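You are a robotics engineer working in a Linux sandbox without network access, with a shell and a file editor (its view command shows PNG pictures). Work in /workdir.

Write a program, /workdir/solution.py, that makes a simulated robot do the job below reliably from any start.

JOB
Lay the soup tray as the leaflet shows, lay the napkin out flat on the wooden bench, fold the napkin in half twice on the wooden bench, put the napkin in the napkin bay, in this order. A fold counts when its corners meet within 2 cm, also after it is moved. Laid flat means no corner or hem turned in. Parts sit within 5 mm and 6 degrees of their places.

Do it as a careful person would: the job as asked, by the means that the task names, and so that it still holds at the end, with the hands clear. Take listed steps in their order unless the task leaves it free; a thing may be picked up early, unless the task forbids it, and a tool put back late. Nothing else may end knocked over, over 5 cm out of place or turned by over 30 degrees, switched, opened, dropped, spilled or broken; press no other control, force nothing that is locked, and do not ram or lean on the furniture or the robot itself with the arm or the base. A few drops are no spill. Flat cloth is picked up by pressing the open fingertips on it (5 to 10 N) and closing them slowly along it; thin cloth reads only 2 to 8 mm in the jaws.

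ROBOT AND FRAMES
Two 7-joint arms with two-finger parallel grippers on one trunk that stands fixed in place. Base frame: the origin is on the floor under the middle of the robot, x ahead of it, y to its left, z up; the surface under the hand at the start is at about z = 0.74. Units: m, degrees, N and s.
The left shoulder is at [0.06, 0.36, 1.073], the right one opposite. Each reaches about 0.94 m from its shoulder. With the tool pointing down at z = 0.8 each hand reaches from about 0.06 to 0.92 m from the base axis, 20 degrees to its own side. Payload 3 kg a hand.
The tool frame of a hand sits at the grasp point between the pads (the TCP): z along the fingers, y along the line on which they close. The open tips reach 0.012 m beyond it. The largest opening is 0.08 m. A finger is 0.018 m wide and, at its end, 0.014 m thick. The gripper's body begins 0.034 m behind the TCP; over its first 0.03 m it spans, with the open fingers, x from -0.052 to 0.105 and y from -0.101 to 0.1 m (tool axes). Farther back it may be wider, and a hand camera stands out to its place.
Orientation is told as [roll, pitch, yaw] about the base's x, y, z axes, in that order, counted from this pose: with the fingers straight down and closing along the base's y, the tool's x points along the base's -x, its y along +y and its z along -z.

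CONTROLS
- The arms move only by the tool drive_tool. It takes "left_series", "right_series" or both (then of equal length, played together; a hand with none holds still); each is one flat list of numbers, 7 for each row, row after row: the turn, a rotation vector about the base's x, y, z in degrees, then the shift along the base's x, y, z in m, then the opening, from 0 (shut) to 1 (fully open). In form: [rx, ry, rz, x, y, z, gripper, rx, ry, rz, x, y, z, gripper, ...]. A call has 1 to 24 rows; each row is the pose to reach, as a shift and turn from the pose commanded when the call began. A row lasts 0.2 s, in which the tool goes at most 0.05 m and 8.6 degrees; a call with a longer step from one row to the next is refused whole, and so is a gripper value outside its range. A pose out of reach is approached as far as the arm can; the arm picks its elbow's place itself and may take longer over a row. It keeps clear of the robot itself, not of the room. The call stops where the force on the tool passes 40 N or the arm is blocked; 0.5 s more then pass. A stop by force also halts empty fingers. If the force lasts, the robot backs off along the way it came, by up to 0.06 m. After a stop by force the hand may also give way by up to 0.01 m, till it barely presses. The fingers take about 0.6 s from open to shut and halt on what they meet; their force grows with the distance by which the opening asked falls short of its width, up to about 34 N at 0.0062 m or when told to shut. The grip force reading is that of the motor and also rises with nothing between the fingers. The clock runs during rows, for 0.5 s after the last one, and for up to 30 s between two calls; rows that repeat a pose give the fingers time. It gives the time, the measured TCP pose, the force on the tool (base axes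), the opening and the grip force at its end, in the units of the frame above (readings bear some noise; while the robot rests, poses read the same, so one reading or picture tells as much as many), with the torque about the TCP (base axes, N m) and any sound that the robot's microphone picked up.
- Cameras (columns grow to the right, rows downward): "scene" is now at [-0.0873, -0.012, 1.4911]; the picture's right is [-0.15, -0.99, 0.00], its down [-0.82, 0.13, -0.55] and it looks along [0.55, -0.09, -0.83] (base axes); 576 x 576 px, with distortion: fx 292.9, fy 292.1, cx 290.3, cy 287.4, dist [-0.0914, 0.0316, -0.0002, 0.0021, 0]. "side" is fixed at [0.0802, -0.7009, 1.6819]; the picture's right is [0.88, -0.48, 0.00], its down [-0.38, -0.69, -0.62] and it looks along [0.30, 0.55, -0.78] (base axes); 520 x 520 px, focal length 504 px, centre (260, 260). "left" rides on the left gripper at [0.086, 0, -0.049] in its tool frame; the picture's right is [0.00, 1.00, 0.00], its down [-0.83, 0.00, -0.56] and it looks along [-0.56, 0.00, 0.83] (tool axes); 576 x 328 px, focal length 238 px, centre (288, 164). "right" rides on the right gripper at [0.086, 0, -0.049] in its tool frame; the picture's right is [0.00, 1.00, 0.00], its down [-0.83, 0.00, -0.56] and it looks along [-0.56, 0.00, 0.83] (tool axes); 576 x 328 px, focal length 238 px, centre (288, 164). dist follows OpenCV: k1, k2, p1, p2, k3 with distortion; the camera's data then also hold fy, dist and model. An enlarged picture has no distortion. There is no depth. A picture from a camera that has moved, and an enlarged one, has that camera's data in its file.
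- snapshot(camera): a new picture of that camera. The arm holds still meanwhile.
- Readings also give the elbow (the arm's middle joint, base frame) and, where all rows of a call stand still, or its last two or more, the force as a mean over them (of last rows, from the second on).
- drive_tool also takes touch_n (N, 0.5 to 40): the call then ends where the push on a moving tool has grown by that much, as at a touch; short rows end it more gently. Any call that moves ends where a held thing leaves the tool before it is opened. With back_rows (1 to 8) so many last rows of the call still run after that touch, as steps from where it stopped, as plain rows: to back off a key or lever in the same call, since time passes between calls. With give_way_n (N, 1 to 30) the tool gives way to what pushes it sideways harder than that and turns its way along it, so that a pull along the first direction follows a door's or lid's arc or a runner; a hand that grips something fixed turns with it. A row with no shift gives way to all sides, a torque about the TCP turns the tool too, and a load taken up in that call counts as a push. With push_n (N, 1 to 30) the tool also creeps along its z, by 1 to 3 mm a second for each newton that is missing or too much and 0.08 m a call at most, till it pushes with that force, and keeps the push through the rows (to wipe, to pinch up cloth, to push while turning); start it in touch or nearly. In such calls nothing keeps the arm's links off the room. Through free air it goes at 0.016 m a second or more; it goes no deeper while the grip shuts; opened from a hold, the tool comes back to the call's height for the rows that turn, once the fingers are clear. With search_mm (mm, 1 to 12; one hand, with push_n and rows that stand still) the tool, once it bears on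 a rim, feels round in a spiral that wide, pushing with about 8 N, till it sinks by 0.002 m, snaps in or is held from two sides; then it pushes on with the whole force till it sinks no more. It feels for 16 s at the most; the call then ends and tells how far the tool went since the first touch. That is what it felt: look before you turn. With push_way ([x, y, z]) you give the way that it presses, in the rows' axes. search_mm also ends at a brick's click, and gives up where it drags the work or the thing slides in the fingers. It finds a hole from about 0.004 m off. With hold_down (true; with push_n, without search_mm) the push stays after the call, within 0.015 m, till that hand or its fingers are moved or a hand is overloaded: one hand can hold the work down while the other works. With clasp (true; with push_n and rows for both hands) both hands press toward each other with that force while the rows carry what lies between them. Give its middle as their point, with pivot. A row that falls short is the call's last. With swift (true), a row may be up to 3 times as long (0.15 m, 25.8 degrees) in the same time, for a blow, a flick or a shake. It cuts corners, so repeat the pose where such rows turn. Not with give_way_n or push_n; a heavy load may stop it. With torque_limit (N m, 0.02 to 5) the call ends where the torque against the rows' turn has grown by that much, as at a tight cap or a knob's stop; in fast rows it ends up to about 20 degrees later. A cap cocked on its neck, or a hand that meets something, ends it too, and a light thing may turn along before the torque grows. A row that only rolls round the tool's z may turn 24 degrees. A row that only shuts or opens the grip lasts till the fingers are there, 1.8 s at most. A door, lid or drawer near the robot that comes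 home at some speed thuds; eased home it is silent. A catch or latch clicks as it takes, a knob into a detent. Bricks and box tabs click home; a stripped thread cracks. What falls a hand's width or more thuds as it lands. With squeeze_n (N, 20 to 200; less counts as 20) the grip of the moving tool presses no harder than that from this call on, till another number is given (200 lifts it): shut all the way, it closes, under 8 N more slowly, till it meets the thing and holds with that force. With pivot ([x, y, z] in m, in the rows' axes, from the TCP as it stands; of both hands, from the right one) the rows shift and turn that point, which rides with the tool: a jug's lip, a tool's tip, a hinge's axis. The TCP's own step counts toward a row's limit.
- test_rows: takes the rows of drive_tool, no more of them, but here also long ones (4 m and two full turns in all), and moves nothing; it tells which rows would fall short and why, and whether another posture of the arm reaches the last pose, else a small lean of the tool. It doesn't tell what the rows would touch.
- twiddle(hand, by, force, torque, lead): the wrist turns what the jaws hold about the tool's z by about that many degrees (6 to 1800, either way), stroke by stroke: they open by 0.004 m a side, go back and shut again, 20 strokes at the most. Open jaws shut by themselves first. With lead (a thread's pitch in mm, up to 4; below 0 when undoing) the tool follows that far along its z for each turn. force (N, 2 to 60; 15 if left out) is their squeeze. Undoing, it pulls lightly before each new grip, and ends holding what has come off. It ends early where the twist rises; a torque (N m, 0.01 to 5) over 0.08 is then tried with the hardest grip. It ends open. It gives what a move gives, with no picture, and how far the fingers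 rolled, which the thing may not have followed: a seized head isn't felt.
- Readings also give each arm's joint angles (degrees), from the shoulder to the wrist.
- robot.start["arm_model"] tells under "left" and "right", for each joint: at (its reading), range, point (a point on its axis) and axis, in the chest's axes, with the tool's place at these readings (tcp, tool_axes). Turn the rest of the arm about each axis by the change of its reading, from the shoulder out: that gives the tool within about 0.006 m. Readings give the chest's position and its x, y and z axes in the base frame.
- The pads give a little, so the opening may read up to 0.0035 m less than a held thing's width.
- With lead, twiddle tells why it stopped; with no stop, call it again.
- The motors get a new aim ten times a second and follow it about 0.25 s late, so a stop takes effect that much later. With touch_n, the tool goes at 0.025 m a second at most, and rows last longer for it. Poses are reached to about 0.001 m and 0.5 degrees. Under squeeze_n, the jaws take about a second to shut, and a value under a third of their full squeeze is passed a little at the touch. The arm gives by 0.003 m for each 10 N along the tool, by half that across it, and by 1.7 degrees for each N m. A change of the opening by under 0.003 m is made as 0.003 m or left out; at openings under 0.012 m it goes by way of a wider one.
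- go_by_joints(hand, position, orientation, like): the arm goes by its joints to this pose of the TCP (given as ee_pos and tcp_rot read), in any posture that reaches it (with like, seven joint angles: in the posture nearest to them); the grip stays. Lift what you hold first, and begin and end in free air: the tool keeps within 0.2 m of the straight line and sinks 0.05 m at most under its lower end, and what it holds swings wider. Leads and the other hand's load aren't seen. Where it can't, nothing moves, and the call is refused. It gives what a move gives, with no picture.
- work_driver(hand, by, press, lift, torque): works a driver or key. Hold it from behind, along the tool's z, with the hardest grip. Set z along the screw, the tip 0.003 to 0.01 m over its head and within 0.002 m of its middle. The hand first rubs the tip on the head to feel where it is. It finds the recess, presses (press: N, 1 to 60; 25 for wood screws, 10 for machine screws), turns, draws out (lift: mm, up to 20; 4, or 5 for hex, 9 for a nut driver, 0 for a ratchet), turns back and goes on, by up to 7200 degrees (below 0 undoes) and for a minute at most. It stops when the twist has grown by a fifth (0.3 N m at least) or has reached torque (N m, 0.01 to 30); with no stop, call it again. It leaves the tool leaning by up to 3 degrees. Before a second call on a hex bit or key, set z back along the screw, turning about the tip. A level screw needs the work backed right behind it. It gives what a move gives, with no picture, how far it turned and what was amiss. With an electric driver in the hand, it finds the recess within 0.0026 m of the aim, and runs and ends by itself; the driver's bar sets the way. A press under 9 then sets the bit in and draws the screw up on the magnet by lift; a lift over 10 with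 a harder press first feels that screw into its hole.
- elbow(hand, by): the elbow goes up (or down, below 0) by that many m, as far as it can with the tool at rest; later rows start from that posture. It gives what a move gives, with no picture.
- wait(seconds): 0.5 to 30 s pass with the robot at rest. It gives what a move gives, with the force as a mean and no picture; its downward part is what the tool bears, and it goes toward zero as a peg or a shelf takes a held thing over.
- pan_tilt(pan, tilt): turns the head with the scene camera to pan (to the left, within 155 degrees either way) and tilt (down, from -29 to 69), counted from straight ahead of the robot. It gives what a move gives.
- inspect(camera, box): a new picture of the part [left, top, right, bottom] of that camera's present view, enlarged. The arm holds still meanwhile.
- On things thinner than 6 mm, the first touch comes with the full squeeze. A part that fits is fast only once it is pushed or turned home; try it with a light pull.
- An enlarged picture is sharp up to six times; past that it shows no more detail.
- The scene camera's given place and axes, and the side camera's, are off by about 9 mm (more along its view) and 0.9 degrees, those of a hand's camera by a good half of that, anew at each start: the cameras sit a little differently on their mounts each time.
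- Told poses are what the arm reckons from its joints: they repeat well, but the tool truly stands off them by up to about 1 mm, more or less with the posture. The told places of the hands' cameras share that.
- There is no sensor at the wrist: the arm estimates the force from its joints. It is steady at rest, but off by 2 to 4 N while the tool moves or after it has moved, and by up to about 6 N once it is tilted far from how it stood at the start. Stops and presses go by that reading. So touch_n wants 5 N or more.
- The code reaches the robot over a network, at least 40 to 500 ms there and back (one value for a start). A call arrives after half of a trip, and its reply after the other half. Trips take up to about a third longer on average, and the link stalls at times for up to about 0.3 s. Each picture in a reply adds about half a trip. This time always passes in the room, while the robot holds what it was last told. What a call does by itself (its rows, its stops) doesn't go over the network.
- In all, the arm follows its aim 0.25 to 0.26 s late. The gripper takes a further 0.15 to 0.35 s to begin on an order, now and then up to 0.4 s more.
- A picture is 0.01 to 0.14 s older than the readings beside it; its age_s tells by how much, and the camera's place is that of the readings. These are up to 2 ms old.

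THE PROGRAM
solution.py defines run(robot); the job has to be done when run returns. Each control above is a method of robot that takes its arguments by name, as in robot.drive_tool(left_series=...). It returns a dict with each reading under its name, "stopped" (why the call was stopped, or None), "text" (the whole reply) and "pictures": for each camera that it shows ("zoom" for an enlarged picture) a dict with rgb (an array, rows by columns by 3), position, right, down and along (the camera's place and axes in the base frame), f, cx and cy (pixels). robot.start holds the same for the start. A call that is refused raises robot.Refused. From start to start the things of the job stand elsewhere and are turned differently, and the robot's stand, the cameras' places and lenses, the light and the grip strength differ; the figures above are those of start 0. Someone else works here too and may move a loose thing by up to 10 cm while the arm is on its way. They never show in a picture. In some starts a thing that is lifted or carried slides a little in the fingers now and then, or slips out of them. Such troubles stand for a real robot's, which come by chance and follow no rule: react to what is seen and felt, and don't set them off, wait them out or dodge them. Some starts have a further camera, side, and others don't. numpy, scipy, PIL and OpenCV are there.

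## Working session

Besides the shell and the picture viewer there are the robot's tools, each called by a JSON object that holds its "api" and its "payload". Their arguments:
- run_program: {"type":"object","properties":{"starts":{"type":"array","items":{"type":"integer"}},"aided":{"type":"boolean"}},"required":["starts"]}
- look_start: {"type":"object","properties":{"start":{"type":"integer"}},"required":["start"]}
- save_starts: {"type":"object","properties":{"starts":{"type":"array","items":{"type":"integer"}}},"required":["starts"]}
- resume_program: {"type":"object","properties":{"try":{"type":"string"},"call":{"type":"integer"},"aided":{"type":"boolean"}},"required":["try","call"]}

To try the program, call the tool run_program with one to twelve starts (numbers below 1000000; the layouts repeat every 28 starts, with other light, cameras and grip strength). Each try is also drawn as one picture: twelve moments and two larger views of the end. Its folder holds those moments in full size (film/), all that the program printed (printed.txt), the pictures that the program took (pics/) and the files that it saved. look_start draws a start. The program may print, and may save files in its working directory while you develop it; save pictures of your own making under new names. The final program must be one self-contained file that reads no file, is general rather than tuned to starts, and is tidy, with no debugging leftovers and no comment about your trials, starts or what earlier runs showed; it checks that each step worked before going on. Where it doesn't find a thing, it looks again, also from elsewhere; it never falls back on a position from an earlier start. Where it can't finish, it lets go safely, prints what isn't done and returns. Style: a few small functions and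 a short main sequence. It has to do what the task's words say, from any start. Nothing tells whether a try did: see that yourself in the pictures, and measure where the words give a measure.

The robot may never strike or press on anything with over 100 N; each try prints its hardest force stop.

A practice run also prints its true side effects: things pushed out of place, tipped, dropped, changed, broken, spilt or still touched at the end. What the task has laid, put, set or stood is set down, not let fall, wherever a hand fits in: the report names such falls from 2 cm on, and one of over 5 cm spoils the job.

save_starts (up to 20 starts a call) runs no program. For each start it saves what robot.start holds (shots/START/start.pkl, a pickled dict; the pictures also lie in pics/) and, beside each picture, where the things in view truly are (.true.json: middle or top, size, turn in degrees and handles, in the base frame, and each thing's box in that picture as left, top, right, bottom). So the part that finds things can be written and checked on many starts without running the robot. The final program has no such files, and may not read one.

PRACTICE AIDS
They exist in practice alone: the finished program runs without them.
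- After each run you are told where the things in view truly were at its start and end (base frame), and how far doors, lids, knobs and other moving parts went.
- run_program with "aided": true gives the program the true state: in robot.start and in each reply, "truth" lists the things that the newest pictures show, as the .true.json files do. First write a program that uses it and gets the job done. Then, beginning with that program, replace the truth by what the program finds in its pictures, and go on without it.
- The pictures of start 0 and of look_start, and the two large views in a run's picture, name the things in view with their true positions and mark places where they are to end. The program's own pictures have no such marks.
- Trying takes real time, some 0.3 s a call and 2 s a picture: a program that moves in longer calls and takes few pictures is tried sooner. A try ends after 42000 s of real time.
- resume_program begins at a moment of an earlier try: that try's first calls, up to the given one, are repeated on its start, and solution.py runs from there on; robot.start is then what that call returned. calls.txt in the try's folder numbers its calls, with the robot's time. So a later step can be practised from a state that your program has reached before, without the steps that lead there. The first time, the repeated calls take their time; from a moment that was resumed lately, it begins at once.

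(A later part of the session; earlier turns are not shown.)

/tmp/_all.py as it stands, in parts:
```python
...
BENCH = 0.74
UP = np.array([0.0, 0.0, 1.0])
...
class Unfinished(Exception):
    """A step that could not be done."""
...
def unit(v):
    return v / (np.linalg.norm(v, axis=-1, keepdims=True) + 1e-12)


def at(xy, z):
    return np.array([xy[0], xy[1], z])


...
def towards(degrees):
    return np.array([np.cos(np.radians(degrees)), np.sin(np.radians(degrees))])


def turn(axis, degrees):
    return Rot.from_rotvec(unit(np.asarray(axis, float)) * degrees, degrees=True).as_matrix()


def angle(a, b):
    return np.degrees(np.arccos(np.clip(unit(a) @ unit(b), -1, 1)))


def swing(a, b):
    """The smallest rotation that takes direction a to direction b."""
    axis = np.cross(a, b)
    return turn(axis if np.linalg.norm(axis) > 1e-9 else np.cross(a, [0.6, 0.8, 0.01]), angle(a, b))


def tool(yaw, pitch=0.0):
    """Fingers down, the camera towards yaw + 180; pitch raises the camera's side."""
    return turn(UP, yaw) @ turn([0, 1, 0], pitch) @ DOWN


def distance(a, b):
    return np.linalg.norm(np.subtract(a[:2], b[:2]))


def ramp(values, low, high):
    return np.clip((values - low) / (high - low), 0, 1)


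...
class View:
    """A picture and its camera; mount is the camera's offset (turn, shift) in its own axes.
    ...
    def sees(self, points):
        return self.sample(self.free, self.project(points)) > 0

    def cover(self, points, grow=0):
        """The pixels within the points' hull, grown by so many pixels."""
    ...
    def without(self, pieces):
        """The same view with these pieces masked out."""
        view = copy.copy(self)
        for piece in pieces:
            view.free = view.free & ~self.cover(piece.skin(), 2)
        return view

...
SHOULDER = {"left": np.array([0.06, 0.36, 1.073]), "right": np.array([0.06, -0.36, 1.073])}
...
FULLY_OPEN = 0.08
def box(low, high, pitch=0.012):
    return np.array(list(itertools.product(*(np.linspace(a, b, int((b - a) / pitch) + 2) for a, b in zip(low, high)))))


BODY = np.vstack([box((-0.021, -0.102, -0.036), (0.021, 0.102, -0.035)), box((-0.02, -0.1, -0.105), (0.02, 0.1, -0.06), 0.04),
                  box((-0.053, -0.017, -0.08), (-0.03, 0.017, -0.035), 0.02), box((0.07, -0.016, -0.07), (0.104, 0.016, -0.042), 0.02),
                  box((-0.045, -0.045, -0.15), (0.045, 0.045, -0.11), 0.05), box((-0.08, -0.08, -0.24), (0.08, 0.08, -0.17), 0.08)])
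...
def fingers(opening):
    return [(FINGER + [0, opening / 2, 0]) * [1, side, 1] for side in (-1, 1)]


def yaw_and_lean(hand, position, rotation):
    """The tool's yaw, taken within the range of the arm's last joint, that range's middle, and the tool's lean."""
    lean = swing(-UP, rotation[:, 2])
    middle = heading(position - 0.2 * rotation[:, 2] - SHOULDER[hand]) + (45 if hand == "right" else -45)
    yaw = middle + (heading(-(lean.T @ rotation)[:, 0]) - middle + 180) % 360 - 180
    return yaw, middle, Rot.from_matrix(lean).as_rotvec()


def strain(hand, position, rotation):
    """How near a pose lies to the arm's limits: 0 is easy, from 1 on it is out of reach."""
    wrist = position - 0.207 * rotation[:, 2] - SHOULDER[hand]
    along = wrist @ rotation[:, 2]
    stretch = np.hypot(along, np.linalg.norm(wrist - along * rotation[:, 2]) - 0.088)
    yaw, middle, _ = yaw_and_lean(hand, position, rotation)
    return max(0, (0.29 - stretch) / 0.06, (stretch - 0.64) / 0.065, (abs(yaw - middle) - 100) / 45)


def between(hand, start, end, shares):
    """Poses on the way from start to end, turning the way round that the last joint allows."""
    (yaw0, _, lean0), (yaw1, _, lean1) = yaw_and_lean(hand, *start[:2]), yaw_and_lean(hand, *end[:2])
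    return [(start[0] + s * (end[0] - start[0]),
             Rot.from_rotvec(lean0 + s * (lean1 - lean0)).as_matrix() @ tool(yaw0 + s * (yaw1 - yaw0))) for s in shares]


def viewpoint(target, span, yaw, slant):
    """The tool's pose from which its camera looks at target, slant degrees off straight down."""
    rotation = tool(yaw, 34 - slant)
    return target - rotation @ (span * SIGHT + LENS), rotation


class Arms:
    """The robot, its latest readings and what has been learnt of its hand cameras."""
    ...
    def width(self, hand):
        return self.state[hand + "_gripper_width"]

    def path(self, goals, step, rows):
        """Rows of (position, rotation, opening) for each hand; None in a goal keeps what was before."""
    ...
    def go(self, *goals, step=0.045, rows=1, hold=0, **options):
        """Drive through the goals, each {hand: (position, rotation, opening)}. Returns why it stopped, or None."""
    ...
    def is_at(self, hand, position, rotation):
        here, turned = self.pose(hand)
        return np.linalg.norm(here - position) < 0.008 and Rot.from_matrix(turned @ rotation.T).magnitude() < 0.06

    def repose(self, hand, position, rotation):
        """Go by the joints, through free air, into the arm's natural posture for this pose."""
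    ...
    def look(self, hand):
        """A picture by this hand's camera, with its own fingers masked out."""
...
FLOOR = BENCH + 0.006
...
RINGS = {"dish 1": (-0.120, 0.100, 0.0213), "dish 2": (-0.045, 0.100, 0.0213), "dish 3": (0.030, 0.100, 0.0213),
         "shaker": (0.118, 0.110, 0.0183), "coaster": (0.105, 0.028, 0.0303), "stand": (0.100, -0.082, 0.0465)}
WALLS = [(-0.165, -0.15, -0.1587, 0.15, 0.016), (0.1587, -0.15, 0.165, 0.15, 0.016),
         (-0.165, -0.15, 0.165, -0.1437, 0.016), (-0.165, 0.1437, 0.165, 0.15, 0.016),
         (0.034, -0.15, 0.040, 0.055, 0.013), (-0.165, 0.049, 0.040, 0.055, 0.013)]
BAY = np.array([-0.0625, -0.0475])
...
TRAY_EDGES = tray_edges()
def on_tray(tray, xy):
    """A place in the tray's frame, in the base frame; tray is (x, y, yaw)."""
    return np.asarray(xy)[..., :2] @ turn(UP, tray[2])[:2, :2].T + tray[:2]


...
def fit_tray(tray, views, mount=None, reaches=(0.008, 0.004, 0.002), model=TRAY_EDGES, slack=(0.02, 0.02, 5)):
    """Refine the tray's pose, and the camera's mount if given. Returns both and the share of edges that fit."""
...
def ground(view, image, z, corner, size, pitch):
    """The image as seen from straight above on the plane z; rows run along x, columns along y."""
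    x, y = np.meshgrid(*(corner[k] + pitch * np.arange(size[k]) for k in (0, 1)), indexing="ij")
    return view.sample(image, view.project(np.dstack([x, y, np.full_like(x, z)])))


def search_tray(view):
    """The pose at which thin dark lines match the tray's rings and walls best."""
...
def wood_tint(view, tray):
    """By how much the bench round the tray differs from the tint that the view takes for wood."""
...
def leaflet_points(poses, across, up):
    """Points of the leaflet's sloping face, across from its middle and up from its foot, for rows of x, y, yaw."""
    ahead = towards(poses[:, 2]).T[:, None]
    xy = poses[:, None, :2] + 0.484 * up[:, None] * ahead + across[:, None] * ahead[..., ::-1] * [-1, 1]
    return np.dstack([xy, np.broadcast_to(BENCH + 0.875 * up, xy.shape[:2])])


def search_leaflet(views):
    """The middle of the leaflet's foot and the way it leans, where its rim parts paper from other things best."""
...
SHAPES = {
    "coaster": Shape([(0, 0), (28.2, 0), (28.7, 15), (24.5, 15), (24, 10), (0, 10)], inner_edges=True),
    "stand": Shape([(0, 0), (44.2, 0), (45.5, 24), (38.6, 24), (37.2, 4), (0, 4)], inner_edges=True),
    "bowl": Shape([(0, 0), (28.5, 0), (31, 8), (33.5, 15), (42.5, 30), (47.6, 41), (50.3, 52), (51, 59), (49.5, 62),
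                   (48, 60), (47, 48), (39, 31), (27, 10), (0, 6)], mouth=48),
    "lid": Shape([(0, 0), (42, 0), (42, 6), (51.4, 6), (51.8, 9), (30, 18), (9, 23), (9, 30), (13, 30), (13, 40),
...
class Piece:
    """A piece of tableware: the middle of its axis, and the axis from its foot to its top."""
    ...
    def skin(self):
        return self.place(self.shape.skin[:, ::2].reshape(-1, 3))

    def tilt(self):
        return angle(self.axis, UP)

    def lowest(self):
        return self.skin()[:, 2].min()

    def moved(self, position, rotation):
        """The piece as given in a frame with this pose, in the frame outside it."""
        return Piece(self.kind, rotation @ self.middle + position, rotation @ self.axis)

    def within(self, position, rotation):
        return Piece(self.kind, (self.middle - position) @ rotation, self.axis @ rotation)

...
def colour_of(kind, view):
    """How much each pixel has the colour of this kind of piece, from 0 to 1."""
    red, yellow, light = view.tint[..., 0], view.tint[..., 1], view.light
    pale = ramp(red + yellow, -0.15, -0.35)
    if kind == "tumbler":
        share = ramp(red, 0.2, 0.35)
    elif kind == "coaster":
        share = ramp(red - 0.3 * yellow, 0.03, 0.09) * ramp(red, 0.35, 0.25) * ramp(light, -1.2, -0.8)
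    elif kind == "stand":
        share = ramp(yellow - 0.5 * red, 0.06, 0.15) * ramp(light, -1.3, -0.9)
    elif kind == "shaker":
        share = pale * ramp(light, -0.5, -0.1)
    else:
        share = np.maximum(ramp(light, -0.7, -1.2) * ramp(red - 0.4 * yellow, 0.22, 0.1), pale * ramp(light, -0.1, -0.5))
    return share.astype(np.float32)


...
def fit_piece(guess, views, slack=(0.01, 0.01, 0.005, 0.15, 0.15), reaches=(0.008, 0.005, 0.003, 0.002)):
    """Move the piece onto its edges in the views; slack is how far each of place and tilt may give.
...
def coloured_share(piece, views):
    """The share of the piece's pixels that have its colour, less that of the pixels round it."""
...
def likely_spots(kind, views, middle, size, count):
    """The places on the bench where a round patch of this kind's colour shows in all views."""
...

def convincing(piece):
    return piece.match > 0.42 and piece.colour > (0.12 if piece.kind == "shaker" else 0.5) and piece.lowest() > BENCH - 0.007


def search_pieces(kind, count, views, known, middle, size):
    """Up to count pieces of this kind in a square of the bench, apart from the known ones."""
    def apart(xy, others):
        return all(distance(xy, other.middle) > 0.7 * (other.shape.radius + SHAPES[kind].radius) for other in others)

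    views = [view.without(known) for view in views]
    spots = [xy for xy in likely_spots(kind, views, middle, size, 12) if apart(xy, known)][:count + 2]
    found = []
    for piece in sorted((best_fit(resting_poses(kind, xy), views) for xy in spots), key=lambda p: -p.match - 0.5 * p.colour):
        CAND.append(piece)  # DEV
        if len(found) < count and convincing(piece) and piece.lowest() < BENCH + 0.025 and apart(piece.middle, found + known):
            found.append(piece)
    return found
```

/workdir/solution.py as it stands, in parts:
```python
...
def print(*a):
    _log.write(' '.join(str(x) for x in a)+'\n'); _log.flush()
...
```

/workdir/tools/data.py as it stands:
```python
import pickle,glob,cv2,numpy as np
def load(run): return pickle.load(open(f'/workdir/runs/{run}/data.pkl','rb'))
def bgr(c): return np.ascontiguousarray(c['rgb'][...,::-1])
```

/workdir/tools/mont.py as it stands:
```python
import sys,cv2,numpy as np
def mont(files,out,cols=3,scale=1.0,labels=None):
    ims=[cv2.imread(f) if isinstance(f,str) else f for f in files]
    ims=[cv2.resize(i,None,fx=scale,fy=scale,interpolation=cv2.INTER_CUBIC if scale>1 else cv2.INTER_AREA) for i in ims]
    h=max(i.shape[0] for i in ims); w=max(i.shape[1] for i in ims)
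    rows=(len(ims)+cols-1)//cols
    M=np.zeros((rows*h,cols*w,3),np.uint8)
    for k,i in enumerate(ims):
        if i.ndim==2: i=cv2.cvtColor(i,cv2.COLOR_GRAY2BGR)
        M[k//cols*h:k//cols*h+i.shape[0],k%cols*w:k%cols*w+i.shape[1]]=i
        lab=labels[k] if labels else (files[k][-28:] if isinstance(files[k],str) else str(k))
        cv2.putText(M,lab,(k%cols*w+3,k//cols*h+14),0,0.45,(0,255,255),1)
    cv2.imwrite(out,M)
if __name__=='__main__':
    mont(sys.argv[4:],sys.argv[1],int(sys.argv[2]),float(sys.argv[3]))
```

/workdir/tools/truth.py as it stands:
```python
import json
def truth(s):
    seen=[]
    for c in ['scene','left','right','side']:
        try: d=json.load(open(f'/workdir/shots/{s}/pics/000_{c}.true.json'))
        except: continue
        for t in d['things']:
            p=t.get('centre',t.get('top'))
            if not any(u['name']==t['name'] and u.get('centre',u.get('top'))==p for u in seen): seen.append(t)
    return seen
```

```bash
cd /workdir; python - <<'E'
import re
def sub(f,a,b):
    s=open(f).read(); assert s.count(a)==1,(f,a,s.count(a)); open(f,'w').write(s.replace(a,b))
sub('part/25_arms.py','''def strain(hand, position, rotation):
    """How near a pose lies to the arm's limits: 0 is easy, from 1 on it is out of reach."""
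    wrist = position - 0.207 * rotation[:, 2] - SHOULDER[hand]
    along = wrist @ rotation[:, 2]
    stretch = np.hypot(along, np.linalg.norm(wrist - along * rotation[:, 2]) - 0.088)
    yaw, middle, _ = yaw_and_lean(hand, position, rotation)
    return max(0, (0.29 - stretch) / 0.06, (stretch - 0.64) / 0.065, (abs(yaw - middle) - 100) / 45)
''','''def stretch(hand, position, rotation):
    """How near the elbow is to fully bent or fully straight: 0 is easy, from 1 on the pose is out of reach."""
    wrist = position - 0.207 * rotation[:, 2] - SHOULDER[hand]
    along = wrist @ rotation[:, 2]
    span = np.hypot(along, np.linalg.norm(wrist - along * rotation[:, 2]) - 0.088)
    return max(0, (0.29 - span) / 0.06, (span - 0.64) / 0.065)


def strain(hand, position, rotation):
    """The same for the elbow and the last joint together."""
    yaw, middle, _ = yaw_and_lean(hand, position, rotation)
    return max(stretch(hand, position, rotation), (abs(yaw - middle) - 100) / 45)


def eased(hand, position, rotation):
    """The pose, leant towards or away from the shoulder as far as it takes to bring it well within reach."""
    across = np.cross(UP, position - SHOULDER[hand])
    for lean in sorted(range(-40, 41, 2), key=abs):
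        if stretch(hand, position, turn(across, lean) @ rotation) < 0.75:
            return position, turn(across, lean) @ rotation
    return position, rotation
''')
sub('part/25_arms.py','''def yaw_and_lean(''','''def hand_points(opening):
    return np.vstack([BODY, *fingers(opening)])


def yaw_and_lean(''')
sub('part/45_find.py','''ramp(yellow - 0.5 * red, 0.06, 0.15) * ramp(light, -1.3, -0.9)''','''ramp(yellow - 0.5 * red, 0.06, 0.15) * ramp(yellow, 0.52, 0.42) * ramp(light, -1.3, -0.9)''')
s=open('part/45_find.py').read()
s=s[:s.index('def convincing')]+'''def convincing(piece):
    match, colour = {"dish": (0.5, 0.6), "lid": (0.6, 0.6), "shaker": (0.5, 0.12)}.get(piece.kind, (0.38, 0.5))
    return piece.match > match and piece.colour > colour and piece.lowest() > BENCH - 0.007


def search_pieces(kind, count, views, known, middle, size, room):
    """Up to count pieces of this kind in a square of the bench, apart from the known ones and where there is room."""
    def free(xy, others):
        return room(xy) and all(distance(xy, p.middle) > 0.7 * (p.shape.radius + SHAPES[kind].radius) for p in others)

    views = [view.without(known) for view in views]
    spots = [xy for xy in likely_spots(kind, views, middle, size, 20) if free(xy, known)][:count + 2]
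    found = []
    for piece in sorted((best_fit(resting_poses(kind, xy), views) for xy in spots), key=lambda p: -p.match - 0.5 * p.colour):
        note_piece("candidate", piece)  # DEV
        if len(found) < count and convincing(piece) and piece.lowest() < BENCH + 0.025 and free(piece.middle, found + known):
            found.append(piece)
    return found
'''
open('part/45_find.py','w').write(s)
E
cat > part/50_bench.py <<'E'


# ---------------------------------------------------------------- the bench and what stands on it

CELL, CORNER, CELLS = 0.002, np.array([-0.1, -1.0]), (650, 950)
MARGINS = (0.004, 0.007, 0.011, 0.018)
COUNTS = {"lid": 1, "bowl": 1, "tumbler": 1, "stand": 1, "coaster": 1, "shaker": 1, "dish": 3}
WARE, REST = (0.48, -0.47), {"left": np.array([0.42, 0.56, 1.02]), "right": np.array([0.42, -0.56, 1.02])}


def cells(points):
    index = np.clip(np.rint((np.asarray(points)[..., :2] - CORNER) / CELL).astype(int), 0, np.subtract(CELLS, 1))
    return index[..., 0], index[..., 1]


def disc(radius):
    reach = int(radius / CELL + 0.5)
    return np.uint8(np.hypot(*np.mgrid[-reach:reach + 1, -reach:reach + 1]) <= radius / CELL + 0.3)


def tray_points(tray):
    tops = [box((x0, y0, height), (x1, y1, height), 0.003) for x0, y0, x1, y1, height in WALLS]
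    points = np.vstack([*tops, box((-0.16, -0.145, 0), (0.16, 0.145, 0), 0.005), TRAY_EDGES[:, [0, 1, 4]]])
    return np.c_[on_tray(tray, points), FLOOR + points[:, 2]]


def leaflet_body(leaflet):
    """The leaflet's sloping face and the prop behind it."""
    across, up, _ = box((-0.21, 0, 0), (0.21, 0.4, 0), 0.005).T
    points = leaflet_points(leaflet[None], across, up)[0]
    return np.c_[points[:, :2], np.minimum(points[:, 2], BENCH + 0.267)]


class Relief:
    """The height of what stands on the bench, cell by cell, grown sideways by each of the margins."""

    def __init__(self, ground_heights, points):
        heights = ground_heights.copy()
        np.maximum.at(heights, cells(points), points[:, 2])
        self.grown = np.array([cv2.dilate(heights, disc(margin)) for margin in MARGINS])

    def rise(self, points):
        """For each margin, how far the points would have to rise to be clear."""
        return (self.grown[(slice(None), *cells(points))] - points[:, 2]).max(1)

    def crowding(self, points):
        return np.dot(self.rise(points) > -0.001, (20, 3, 1, 0.3))


class Bench:
    """Where everything was last seen, and the moves that keep clear of it."""

    def __init__(self, arms):
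        self.arms, self.tray, self.leaflet, self.pieces = arms, None, None, []
        self.heights = np.full(CELLS, BENCH, np.float32)
        for shoulder in SHOULDER.values():
            cv2.circle(self.heights, tuple(int(k) for k in cells(shoulder)[::-1]), int(0.11 / CELL), 1.15, -1)

    def relief(self, without=None):
        points = [np.zeros((0, 3))] + [piece.skin() for piece in self.pieces if piece is not without]
        points += [] if self.tray is None else [tray_points(self.tray)]
        points += [] if self.leaflet is None else [leaflet_body(self.leaflet)]
        return Relief(self.heights, np.vstack(points))

    def room(self, xy):
        """Whether a piece can stand here, as far as the leaflet and the clutter go."""
        ahead, across = turn(UP, -self.leaflet[2])[:2, :2] @ (xy[:2] - self.leaflet[:2])
        return self.heights[cells(xy)] < BENCH + 0.02 and not (-0.005 < ahead < 0.25 and abs(across) < 0.21)

    def route(self, hand, position, rotation, held):
        """Poses that lead up, across at the lowest safe height, and down to this pose."""
        relief, start = self.relief(), self.arms.pose(hand)
        solid = np.vstack([hand_points(self.arms.width(hand))] + ([held.skin()] if held else []))
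        yaws = [yaw_and_lean(hand, *pose)[0] for pose in (start, (position, rotation))]
        count = int(max(np.linalg.norm(position - start[0]) / 0.04, abs(yaws[1] - yaws[0]) / 6.5)) + 2
        straight = between(hand, start, (position, rotation), np.linspace(0, 1, count))
        level, way = BENCH, straight
        for _ in range(2):
            rises = [(p[2], relief.rise(solid @ r.T + p)[-1] + 0.015) for p, r in way]
            level = max([level] + [z + rise for z, rise in rises if rise > 0])
            way = [eased(hand, at(p, max(p[2], level)), r) for p, r in straight]
        return way[int(start[0][2] > level):] + [(position, rotation)] * int(position[2] < level)

    def travel(self, hand, position, rotation, opening=None, held=None):
        """Move over everything on the bench to this pose, or as near to it as the arm comes with ease."""
        for _ in range(2):
            way = self.route(hand, position, rotation, held)
            stopped = self.arms.go(*({hand: (*pose, opening if k else None)} for k, pose in enumerate(way, len(way) == 1)))
            if not stopped or (held and "left the tool" in stopped):
                return
            here, turned = self.arms.pose(hand)
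            self.arms.go({hand: eased(hand, at(here, max(here[2], BENCH + 0.22)), turned)})
            self.arms.repose(hand, *eased(hand, at(position, max(position[2], BENCH + 0.24)), rotation))
        raise Unfinished(f"the {hand} arm cannot get to {np.round(position, 2)}")

    def rest(self, hand):
        self.travel(hand, REST[hand], tool(0), FULLY_OPEN)

    def view(self, hand, xy, span, yaw, slant, z=BENCH):
        self.travel(hand, *viewpoint(at(xy, z), span, yaw, slant), FULLY_OPEN)
        return self.arms.look(hand)

    def find_tray(self):
        """Find the tray, and by it the right camera's true place on its mount and the colour of the bench's wood."""
        arms = self.arms
        for xy in ((0.45, -0.05), (0.45, -0.25), (0.45, 0.1), (0.38, -0.1)):
            overview = self.view("right", xy, 0.48, 0, 0).without(self.pieces)
            tray, _, quality = fit_tray(search_tray(overview), [overview])
            note("tray searched", tray, quality)  # DEV
            if quality > 0.3:
                views = [overview] + [self.view("right", tray, *how).without(self.pieces) for how in ((0.34, 100, 15), (0.26, -60, 20))]
                tray, mount, quality = fit_tray(tray, views, arms.mount["right"], (0.014, 0.01, 0.006, 0.003, 0.002))
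                note_tray("tray", tray, quality, mount)  # DEV
                if quality > 0.5:
                    self.tray, arms.mount["right"] = tray, mount
                    arms.wood["right"] = arms.wood["right"] + wood_tint(overview, tray)
                    return
        raise Unfinished("the tray was not found")

    def find_leaflet(self):
        self.leaflet = search_leaflet([self.view("right", (0.72, y), 0.5, yaw, 42) for y, yaw in ((-0.02, 0), (-0.2, 0))])
        note_leaflet(self.leaflet)  # DEV

    def note_clutter(self, views):
        """Enter the tableware's board and the cloth that lies about, both more yellow than the bench."""
        for yellow, z, top in ((0.14, 0.01, 0.01), (0.44, 0.03, 0.06)):
            seen = [ground(view, view.free, BENCH + z, CORNER, CELLS, CELL) for view in views]
            shown = [ground(view, view.free & (view.tint[..., 1] > yellow), BENCH + z, CORNER, CELLS, CELL) for view in views]
            patch = cv2.morphologyEx(np.uint8(sum(shown) > 0.6 * sum(seen)), cv2.MORPH_OPEN, disc(0.012))
            self.heights = np.maximum(self.heights, BENCH + top * patch.astype(np.float32))

    def missing(self):
        return {kind: count - have for kind, count in COUNTS.items() if (have := sum(p.kind == kind for p in self.pieces)) < count}

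    def find_pieces(self, near):
        """Look round this place, then over the rest of the bench, till every piece is found."""
        places = [(near, 0.42, 0), (near, 0.32, 35), (WARE, 0.42, 20), (self.tray, 0.42, 0), ((0.6, -0.55), 0.42, 0),
                  ((0.4, -0.65), 0.42, 0), ((0.45, 0.1), 0.42, 35)]
        for xy, span, yaw in places:
            if not self.missing():
                return
            views = [self.view("right", xy, span, yaw + a, slant) for a, slant in ((90, 25), (0, 0), (-70, 25))]
            self.note_clutter(views)
            for kind, count in self.missing().items():
                self.pieces += search_pieces(kind, count, views, self.pieces, xy, 1.6 * span, self.room)
        if self.missing():
            raise Unfinished("not found: " + ", ".join(self.missing()))

    def seen_again(self, piece, view, slack):
        """The piece as this view shows it, or None if it is no longer about there."""
        view = view.without([other for other in self.pieces if other is not piece])
        fit = fit_piece(piece, [view], slack)
        fit.colour = coloured_share(fit, [view])
        note_piece("again", fit, piece)  # DEV
        return fit if convincing(fit) and np.linalg.norm(fit.middle - piece.middle) < 0.012 else None

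    def check_pieces(self, view, pieces):
        """Forget and seek again those of these pieces that this view should show where they were, and does not."""
        gone = []
        for piece in pieces:
            clear = view.without([other for other in self.pieces if other is not piece]).sees(piece.skin()).mean()
            if clear > 0.7 and not self.seen_again(piece, view, (0.003, 0.003, 0.002, 0.05, 0.05)):
                gone.append(piece)
        self.seek(gone)

    def seek(self, gone):
        self.pieces = [piece for piece in self.pieces if piece not in gone]
        if gone:
            self.find_pieces(gone[0].middle)
E
cat > part/60_laying.py <<'E'


# ---------------------------------------------------------------- laying the tray

# What the pads hold of each piece: its height above the foot, its distance from the axis, and its width.
GRIPS = {"coaster": (0.0135, 0, 0.058), "stand": (0.019, 0.0415, 0.008), "bowl": (0.053, 0.0494, 0.0053), "lid": (0.035, 0, 0.026),
         "dish": (0.027, 0, 0.051), "shaker": (0.029, 0, 0.034), "tumbler": (0.055, 0, 0.055)}
# The leaflet's steps: the piece, the ring that it goes in or over, and the height of its foot above the tray's floor.
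LAYING = [("coaster", "coaster", 0), ("stand", "stand", 0), ("bowl", "stand", 0.004), ("lid", "stand", 0.060),
          ("dish", "dish 1", 0), ("dish", "dish 2", 0), ("dish", "dish 3", 0), ("shaker", "shaker", 0), ("tumbler", "coaster", 0.010)]


def place_of(tray, step):
    kind, ring, height = step
    return Piece(kind, at(on_tray(tray, RINGS[ring]), FLOOR + height + SHAPES[kind].height / 2))


def is_in_place(piece, place):
    return piece.kind == place.kind and np.linalg.norm(piece.middle - place.middle) < 0.004 and piece.tilt() < 4.5


def grip_pose(piece, spin, lean, side):
    height, radius, _ = GRIPS[piece.kind]
    rotation = piece.axes @ tool(spin, lean)
    pads = piece.level(height + 0.006 * abs(np.sin(np.radians(lean)))) + side * radius * rotation[:, 1]
    return pads - 0.005 * rotation[:, 2], rotation


def best_spin(relief, piece, lean, side, play):
    """The cost, pose and opening of the best way round to hold this piece with this lean."""
    best = (np.inf, None, None)
    for spin in range(0, 360, 6):
        position, rotation = grip_pose(piece, spin, lean, side)
        slope, steep = abs(angle(rotation[:, 1], UP) - 90), angle(rotation[:, 2], -UP)
        if slope < 20 and steep < 52:
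            effort = max(strain("right", position + height * UP, rotation) for height in (0, 0.02))
            for gap in play:
                opening = min(GRIPS[piece.kind][2] + gap, FULLY_OPEN)
                cost = relief.crowding(hand_points(opening) @ rotation.T + position) + (play[0] - gap) / 0.008
                cost += 2 * effort ** 2 + 20 * (effort > 1) + slope / 8 + (steep / 30) ** 2
                cost += abs(np.subtract(*yaw_and_lean("right", position, rotation)[:2])) / 300
                best = min(best, (cost, (position, rotation), opening), key=lambda option: option[0])
    return best


def plan_move(bench, piece, places, leans):
    """The cheapest way to take the piece to one of these (cost, place): cost, grip, opening, place and last pose."""
    relief, plans = bench.relief(without=piece), []
    for lean, side in itertools.product(leans, (-1, 1) if GRIPS[piece.kind][1] else (0,)):
        cost, grip, opening = best_spin(relief, piece, lean, side, (0.018, 0.010))
        for extra, place in places if cost < 20 else ():
            more, pose, _ = best_spin(relief, place, lean, side, (0.009,))
            plans.append((cost + extra + more, grip, opening, place, pose))
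    return min(plans, key=lambda plan: plan[0], default=(np.inf,))


def spare_places(bench, piece):
    """Places in the empty napkin bay where a piece can be stood up, tipped a little, or laid down clear of others."""
    middle = on_tray(bench.tray, BAY)
    places = []
    for tip, way in [(0, 0)] + list(itertools.product((9, 17), range(0, 360, 45))):
        place = Piece(piece.kind, at(middle, 0), turn(at(towards(way), 0), tip) @ UP)
        places.append((tip / 8, place.moved((FLOOR - place.lowest()) * UP, np.eye(3))))
    if distance(piece.middle, middle) > 0.05:
        for way in range(0, 360, 45):
            place = Piece(piece.kind, at(middle, 0), turn(UP, way) @ piece.axis)
            places.append((8, place.moved((FLOOR - place.lowest()) * UP, np.eye(3))))
    return places


def choose_move(bench, piece, place):
    plan = plan_move(bench, piece, [(0, place)], range(-36, 37, 6) if piece.tilt() > 30 else (0, -12, 12, -24, 24))
    if plan[0] > 12:
        plan = min(plan, plan_move(bench, piece, spare_places(bench, piece), range(-90, 91, 10)), key=lambda plan: plan[0])
    note("plan", piece.kind, plan[0], plan[1:] and (plan[1][0], yaw_and_lean("right", *plan[1]), plan[2], plan[3].middle, plan[3].tilt(), yaw_and_lean("right", *plan[4])))  # DEV
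    if plan[0] > 20:
        raise Unfinished(f"there is no room to take hold of the {piece.kind}")
    return plan[1:]


def close_view(bench, piece, rotation):
    """Look at the piece from close by, with the hand turned as for the grip."""
    yaw = yaw_and_lean("right", piece.middle, rotation)[0]
    span = 0.13 + piece.shape.radius
    poses = [viewpoint(piece.middle, span, yaw, slant) for slant in (25, 15, 35, 5, 45)]
    relief = bench.relief()
    pose = min(poses, key=lambda pose: max(stretch("right", *pose), 0.75) + relief.crowding(hand_points(FULLY_OPEN) @ pose[1].T + pose[0]))
    lift = max(0, relief.rise(hand_points(FULLY_OPEN) @ pose[1].T + pose[0])[-1] + 0.016)
    bench.travel("right", pose[0] + lift * UP, pose[1], FULLY_OPEN)
    return bench.arms.look("right")


def descend(arms, hand, position, rotation, beyond=0.0):
    """Go gently down to this pose, or till something is touched. Returns how far above it the tool stopped."""
    arms.go({hand: (position - beyond * UP, rotation)}, step=0.002 if beyond else 0.005, touch_n=7)
    return arms.pose(hand)[0][2] - position[2]


def has_hold(arms, kind):
    return abs(arms.width("right") - GRIPS[kind][2] + 0.001) < (0.0035 if GRIPS[kind][1] else 0.006)


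def let_go(arms, opening):
    """Open the fingers and draw them up clear of the piece."""
    position, rotation = arms.pose("right")
    arms.go({"right": (position, rotation, opening)}, rows=2, hold=2)
    arms.go({"right": (position + 0.025 * unit(UP - (UP @ rotation[:, 1]) * rotation[:, 1]), rotation)}, step=0.015)


def pick(bench, piece, grip, opening):
    """Take hold of the piece. Returns it as it lies in the tool's frame, or None."""
    arms, (position, rotation) = bench.arms, grip
    way_in = unit(UP - (UP @ rotation[:, 1]) * rotation[:, 1])
    depth = (piece.skin() @ way_in).max() - position @ way_in + 0.02
    bench.travel("right", *eased("right", position + (depth + 0.015) * way_in, rotation), opening)
    arms.go({"right": (position + 0.02 * way_in, rotation, opening)}, step=0.02, touch_n=8)
    if not arms.is_at("right", position + 0.02 * way_in, rotation) or descend(arms, "right", position, rotation) > 0.005:
        let_go(arms, opening)
        return None
    held = piece.within(position + rotation @ ((arms.pose("right")[0] - position) @ rotation * [1, 0, 1]), rotation)
    arms.go({"right": (None, None, GRIPS[piece.kind][2])}, rows=2)
    arms.go({"right": (None, None, 0.0)}, hold=2)
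    note("gripped", piece.kind, arms.width("right"), arms.state["right_grip_force"])  # DEV
    if not has_hold(arms, piece.kind):
        let_go(arms, opening)
        return None
    bench.pieces.remove(piece)
    return held


def pose_for(held, place, rotation):
    """The tool's pose, turned about like this, that has the held piece in this place."""
    rotation = swing(rotation @ held.axis, place.axis) @ rotation
    return place.middle - rotation @ held.middle, rotation


def put(bench, held, place, rotation):
    """Carry the held piece to its place, by the tray as seen on arrival, and set it down."""
    arms = bench.arms
    position, rotation = pose_for(held, place, rotation)
    bench.travel("right", *eased("right", position + 0.06 * UP, rotation), held=held)
    if not has_hold(arms, held.kind):
        return None
    view = arms.look("right")
    carried = held.moved(*arms.pose("right"))
    seen = fit_piece(carried, [view], (0.002, 0.002, 0.002, 0.04, 0.04), (0.005, 0.003, 0.002))
    note_held(arms, held, seen)  # DEV
    tray, _, quality = fit_tray(bench.tray, [view.without(bench.pieces + [seen])], reaches=(0.004, 0.002, 0.001), slack=(0.002, 0.002, 0.3))
    note_tray("local", tray, quality)  # DEV
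    if quality > 0.4:
        place = Piece(place.kind, at(on_tray(tray, on_tray([0, 0, -bench.tray[2]], place.middle[:2] - bench.tray[:2])), place.middle[2]), place.axis)
    position, rotation = pose_for(held, place, rotation)
    arms.go({"right": (position + 0.014 * UP, rotation)}, step=0.02, hold=1)
    short = descend(arms, "right", position, rotation, 0.004)
    note("set down", held.kind, short, arms.pose("right")[0] - position)  # DEV
    let_go(arms, min(GRIPS[held.kind][2] + 0.009, FULLY_OPEN))
    return Piece(place.kind, at(place.middle, place.lowest() + place.shape.height / 2)) if place.tilt() < 30 else place


def next_piece(bench, kind, place, laid):
    """The nearest piece of this kind that is not laid yet, after a look that all loose ones are where they were."""
    def nearest():
        return min((p for p in bench.pieces if p.kind == kind and p not in laid), key=lambda p: distance(p.middle, place.middle))

    view = bench.view("right", nearest().middle, 0.33, 20, 5)
    bench.check_pieces(view, [p for p in bench.pieces if p not in laid])
    return nearest()


def lay_piece(bench, step, laid):
    """One step of the leaflet, tried till the piece is seen in its place."""
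    arms, kind = bench.arms, step[0]
    for _ in range(6):
        place = place_of(bench.tray, step)
        piece = next_piece(bench, kind, place, laid)
        grip, *_ = choose_move(bench, piece, place)
        seen = bench.seen_again(piece, close_view(bench, piece, grip[1]), (0.002, 0.002, 0.001, 0.04, 0.04))
        if not seen:
            bench.seek([piece])
            continue
        bench.pieces[bench.pieces.index(piece)] = seen
        grip, opening, target, (_, rotation) = choose_move(bench, seen, place)
        held = pick(bench, seen, grip, opening)
        if not held:
            continue
        piece = put(bench, held, target, rotation)
        if not piece:
            bench.find_pieces((arms.pose("right")[0] + seen.middle) / 2)
            continue
        bench.pieces.append(piece)
        seen = bench.seen_again(piece, close_view(bench, piece, rotation), (0.003, 0.003, 0.002, 0.08, 0.08))
        if not seen:
            bench.seek([piece])
        elif is_in_place(seen, place):
            return piece
        else:
            bench.pieces[-1] = seen
    raise Unfinished(f"the {kind} could not be put in its place")


def lay_tray(bench):
    laid = []
    for step in LAYING:
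        laid.append(lay_piece(bench, step, laid))
E
cat > part/90_main.py <<'E'


# ---------------------------------------------------------------- the job

def run(robot):
    bench = Bench(Arms(robot))
    try:
        bench.rest("left")
        bench.find_tray()
        bench.find_leaflet()
        bench.find_pieces(WARE)
        lay_tray(bench)
    except Unfinished as trouble:
        print("Not done:", trouble)
    bench.rest("right")
E
cat > dev/hooks.py <<'E'


# ---- dev hooks
import time as _time, pickle as _pickle, os as _os
np.set_printoptions(suppress=True, precision=4, linewidth=200)
_KIND={'straw bowl stand':'stand','clay soup bowl':'bowl','soup bowl lid':'lid','sauce dish':'dish','cork coaster':'coaster','red clay tumbler':'tumbler','salt shaker':'shaker'}
_D={'log':None,'truth':[],'n':0,'t0':_time.time(),'sim':0,'calls':0}
def _fmt(x):
    if isinstance(x,(float,np.floating)): return '%.4g'%x
    if isinstance(x,(tuple,list)): return '('+' '.join(_fmt(y) for y in x)+')'
    if isinstance(x,np.ndarray): return '['+' '.join(_fmt(y) for y in np.round(x.astype(float),4).ravel())+']'
    return str(x)
def note(*a):
    line=' '.join(_fmt(x) for x in a)
    if _os.environ.get('OFFLINE'):
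        if _os.environ['OFFLINE']=='1': print(line)
        return
    if _D['log'] is None: _D['log']=open('log.txt','a')
    _D['log'].write(line+'\n'); _D['log'].flush()
def note_move(arms,path,origin,options):
    s=arms.state; _D['sim']=s['time_s']
    note('  go t=%.1f r=%d'%(s['time_s'],_time.time()-_D['t0']),s['stopped'] or '',options or '',*[(h[0],np.array(s[h+'_ee_pos']),np.array(s[h+'_tcp_rot']),'err',round(1000*np.linalg.norm(s[h+'_ee_pos']-origin[h][0]),1),np.array(s[h+'_contact_force']),s[h+'_gripper_width'],s[h+'_grip_force']) for h in path])
def note_view(arms,hand,reply,view):
    _D['n']+=1; _D['truth']=reply.get('truth') or []
    note('  view',_D['n'],hand,np.array(arms.state[hand+'_joint angles']))
    pic=dict(view.picture); pic['rgb']=cv2.imencode('.png',pic['rgb'])[1]
    pic.update(tcp=arms.pose(hand),width=arms.width(hand),mount=arms.mount[hand],wood=arms.wood[hand],truth=_D['truth'],hand=hand)
    _pickle.dump(pic,open('view%03d.pkl'%_D['n'],'wb'))
def _true(piece):
    T=[t for t in _D['truth'] if _KIND.get(t['name'])==piece.kind]
    if not T: return ''
    t=min(T,key=lambda t:distance(t['centre'],piece.middle))
    return 'true err %s tilt %s'%(_fmt(((piece.middle-t['centre'])*1000).round(1)),t['tilt'])
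def note_piece(tag,piece,before=None):
    note(' ',tag,piece.kind,piece.middle,'tilt %.1f m %.2f c %.2f'%(piece.tilt(),piece.match,getattr(piece,'colour',-1)),'' if before is None else ('moved',((piece.middle-before.middle)*1000).round(1)),_true(piece))
def note_tray(tag,tray,quality,mount=None):
    T=[t for t in _D['truth'] if t['name']=='soup tray']
    note(' ',tag,tray,'q %.2f'%quality,'' if mount is None else np.r_[np.degrees(mount[:3]),mount[3:]*1000].round(2),T and (T[0]['centre'],T[0]['yaw']))
def note_leaflet(L):
    T=[t for t in _D['truth'] if 'leaflet' in t['name']]
    note('  leaflet',L,T and L-np.r_[T[0]['centre'][:2]-.0965*towards(T[0]['yaw']+90),T[0]['yaw']+90])
def note_held(arms,held,seen):
    s=seen.within(*arms.pose('right')); T=[t for t in _D['truth'] if _KIND.get(t['name'])==held.kind]
    p,R=arms.pose('right')
    tr=T and ((min((np.array(t['centre']) for t in T),key=lambda c:distance(c,seen.middle))-p)@R-held.middle)*1000
    note('  held',held.kind,'seen-model',((s.middle-held.middle)*1000).round(1),'turn %.1f m %.2f'%(angle(s.axis,held.axis),seen.match),'true-model',tr if len(T)==0 else tr.round(1))
E
cat > build.py <<'E'
"""python build.py [final] [extra.py]: join part/*.py into solution.py"""
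import glob,sys
src=''.join(open(f).read() for f in sorted(glob.glob('/workdir/part/*.py')))
if 'final' in sys.argv: src=''.join(l for l in src.splitlines(True) if not l.rstrip().endswith('# DEV'))
else:
    src+=open('/workdir/dev/hooks.py').read()
    for f in sys.argv[1:]: src+='\n\n'+open(f).read()
compile(src,'solution.py','exec'); open('/workdir/solution.py','w').write(src); print(len(src.splitlines()),'lines')
E
cat > dev/lib.py <<'E'
import sys,glob,time,pickle,os; sys.path.insert(0,'/workdir/tools')
os.environ.setdefault('OFFLINE','1')
from data import load,bgr
from mont import mont
from truth import truth
_src=''.join(open(f).read() for f in sorted(glob.glob('/workdir/part/*.py')))+open('/workdir/dev/hooks.py').read()
open('/tmp/_all.py','w').write(_src)
exec(compile(_src,'/tmp/_all.py','exec'))
DEV=_D
def dots(im,uv,col=(0,255,0),r=10):
    for u in np.clip(uv,-100,2000): cv2.circle(im,(int((u[0]-.5)*16),int((u[1]-.5)*16)),r,col,-1,cv2.LINE_AA,4)
KIND=_KIND
def rundir(run): return glob.glob('/workdir/runs/%s*'%run)[0]
def getview(run,n):
    c=pickle.load(open('%s/view%03d.pkl'%(rundir(run),n),'rb')); c['rgb']=cv2.imdecode(c['rgb'],1)
    v=View(c,c['mount'],c['wood']); p,R=c['tcp']; DEV['truth']=c['truth']
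    for f in fingers(c['width']): v.free&=~v.cover(f@R.T+p,7)
    return v
E
cat > dev/plan.py <<'E'
import os; os.environ['OFFLINE']='2'
from lib import *
for s in map(int,sys.argv[1:]):
    T=truth(s); b=Bench(None); t0=time.time()
    t=[t for t in T if t['name']=='soup tray'][0]; b.tray=np.r_[t['centre'][:2],t['yaw']]
    t=[t for t in T if 'leaflet' in t['name']][0]; b.leaflet=np.r_[t['centre'][:2]-.0965*towards(t['yaw']+90),t['yaw']+90]
    b.pieces=[Piece(KIND[t['name']],t['centre']) for t in T if t['name'] in KIND]
    laid=[]; out=[]
    for step in LAYING:
        place=place_of(b.tray,step)
        c=[p for p in b.pieces if p.kind==step[0] and p not in laid]
        if not c: out.append('none'); continue
        p=min(c,key=lambda p:distance(p.middle,place.middle))
        plan=plan_move(b,p,[(0,place)],(0,-12,12,-24,24))
        out.append('%s %.1f'%(step[0][:3],plan[0])+('' if len(plan)==1 else '/%d'%round(angle(plan[1][1][:,2],-UP))))
        b.pieces.remove(p); b.pieces.append(place); laid.append(place)
    print(s,*out,'%.1fs'%(time.time()-t0))
E
python build.py; (python dev/plan.py $(seq 0 13) > /tmp/a.txt &  python dev/plan.py $(seq 14 27) > /tmp/b.txt; wait); cat /tmp/a.txt /tmp/b.txt
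```

```text
1092 lines
0 coa 1.0/0 sta 1.8/24 bow 0.5/12 lid 0.0/0 dis 0.2/0 dis 0.1/0 dis 0.1/0 sha 1.1/12 tum 0.3/12 6.3s
1 coa 0.6/12 sta 2.1/24 bow 0.0/0 lid 0.0/0 dis 0.0/0 dis 0.0/0 dis 0.1/0 sha 1.7/24 tum 0.5/12 7.2s
2 coa 0.6/12 sta 0.1/0 bow 0.1/0 lid 0.4/12 dis 0.5/0 dis 0.0/0 dis 0.0/0 sha 0.0/0 tum 0.1/0 7.0s
3 coa 0.3/0 sta 0.3/12 bow 0.0/0 lid 0.0/0 dis 0.0/0 dis 0.0/0 dis 0.0/0 sha 0.0/0 tum 0.1/0 7.5s
4 coa 0.0/0 sta 1.2/12 bow 0.3/12 lid 0.5/12 dis 0.0/0 dis 0.0/0 dis 0.0/0 sha 0.0/0 tum 0.1/0 7.9s
5 coa 0.0/0 sta 2.0/24 bow 0.3/12 lid 0.5/12 dis 0.4/12 dis 0.3/0 dis 0.0/0 sha 0.0/0 tum 0.1/0 7.6s
6 coa 0.3/0 sta 3.3/24 bow 0.3/12 lid 0.2/0 dis 0.2/0 dis 0.0/0 dis 0.0/0 sha 0.0/0 tum 0.1/0 6.9s
7 coa 1.4/12 sta 2.1/24 bow 0.0/0 lid 0.2/0 dis 0.3/0 dis 0.2/0 dis 0.4/12 sha 2.2/24 tum 1.4/24 7.5s
8 coa 0.2/0 sta 1.2/12 bow 0.0/0 lid 0.0/0 dis 0.0/0 dis 0.0/0 dis 0.0/0 sha 0.6/12 tum 0.0/0 7.5s
9 coa 0.4/0 sta 1.4/24 bow 0.2/0 lid 0.6/12 dis 0.0/0 dis 0.0/0 dis 0.0/0 sha 0.0/0 tum 0.1/0 7.8s
10 coa 0.6/0 sta 2.3/24 bow 0.1/0 lid 0.1/0 dis 0.2/0 dis 0.0/0 dis 0.0/0 sha 0.0/0 tum 0.0/0 7.3s
11 coa 1.1/12 sta 1.5/24 bow 1.6/24 lid 0.0/0 dis 0.1/0 dis 0.0/0 dis 0.0/0 sha 0.0/0 tum 0.1/0 6.7s
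12 coa 0.2/0 sta 1.9/24 bow 0.3/0 lid 0.0/0 dis 0.1/0 dis 0.1/0 dis 0.1/0 sha 0.0/0 tum 0.0/0 5.1s
13 coa 0.6/0 sta 1.5/24 bow 0.2/0 lid 0.0/0 dis 0.0/0 dis 0.1/0 dis 0.0/0 sha 1.4/24 tum 0.1/0 6.6s
14 coa 0.1/0 sta 0.1/0 bow 0.0/0 lid 0.3/12 dis 0.0/0 dis 0.0/0 dis 0.0/0 sha 0.0/0 tum 0.0/0 8.2s
15 coa 0.2/0 sta 1.7/24 bow 0.3/0 lid 0.0/0 dis 0.0/0 dis 0.1/0 dis 0.1/0 sha 0.3/12 tum 0.0/0 7.2s
16 coa 1.3/0 sta 0.4/12 bow 0.3/0 lid 0.0/0 dis 0.2/0 dis 0.0/0 dis 0.0/0 sha 0.1/0 tum 0.1/0 8.3s
17 coa 0.6/0 sta 1.2/12 bow 0.3/0 lid 0.2/0 dis 0.3/0 dis 0.0/0 dis 0.0/0 sha 0.0/0 tum 0.1/0 8.0s
18 coa 1.1/12 sta 1.4/12 bow 0.1/0 lid 0.0/0 dis 0.0/0 dis 0.2/0 dis 0.1/0 sha 0.4/12 tum 0.0/0 7.6s
19 coa 0.1/0 sta 0.0/0 bow 0.0/0 lid 0.3/12 dis 0.2/0 dis 0.0/0 dis 0.0/0 sha 0.0/0 tum 0.3/0 7.9s
20 coa 0.3/0 sta 1.2/12 bow 0.4/12 lid 0.8/12 dis 0.2/0 dis 0.0/0 dis 0.0/0 sha 0.0/0 tum 0.1/0 7.3s
21 coa 0.6/0 sta 1.8/24 bow 0.3/12 lid 0.0/0 dis 0.2/0 dis 0.0/0 dis 0.0/0 sha 0.1/0 tum 0.1/0 8.3s
22 coa 0.0/0 sta 0.5/0 bow 0.0/0 lid 0.0/0 dis 0.0/0 dis 0.0/0 dis 0.0/0 sha 0.0/0 tum 0.1/0 7.2s
23 coa 0.1/0 sta 0.4/0 bow 0.0/0 lid 0.0/0 dis 0.2/0 dis 0.0/0 dis 0.0/0 sha 0.0/0 tum 0.1/0 7.7s
24 coa 0.5/0 sta 0.9/12 bow 0.0/0 lid 0.4/12 dis 0.0/0 dis 0.0/0 dis 0.0/0 sha 0.3/0 tum 0.0/0 7.2s
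25 coa 0.3/0 sta 0.5/0 bow 0.0/0 lid 0.0/0 dis 0.1/0 dis 0.0/0 dis 0.0/0 sha 0.0/0 tum 0.1/0 6.5s
26 coa 0.0/0 sta 1.5/24 bow 0.8/12 lid 0.2/0 dis 0.0/0 dis 0.0/0 dis 0.0/0 sha 0.1/0 tum 0.1/0 8.0s
27 coa 0.3/0 sta 1.1/12 bow 0.5/12 lid 1.4/24 dis 0.0/0 dis 0.0/0 dis 0.0/0 sha 0.1/0 tum 0.0/0 7.5s
```

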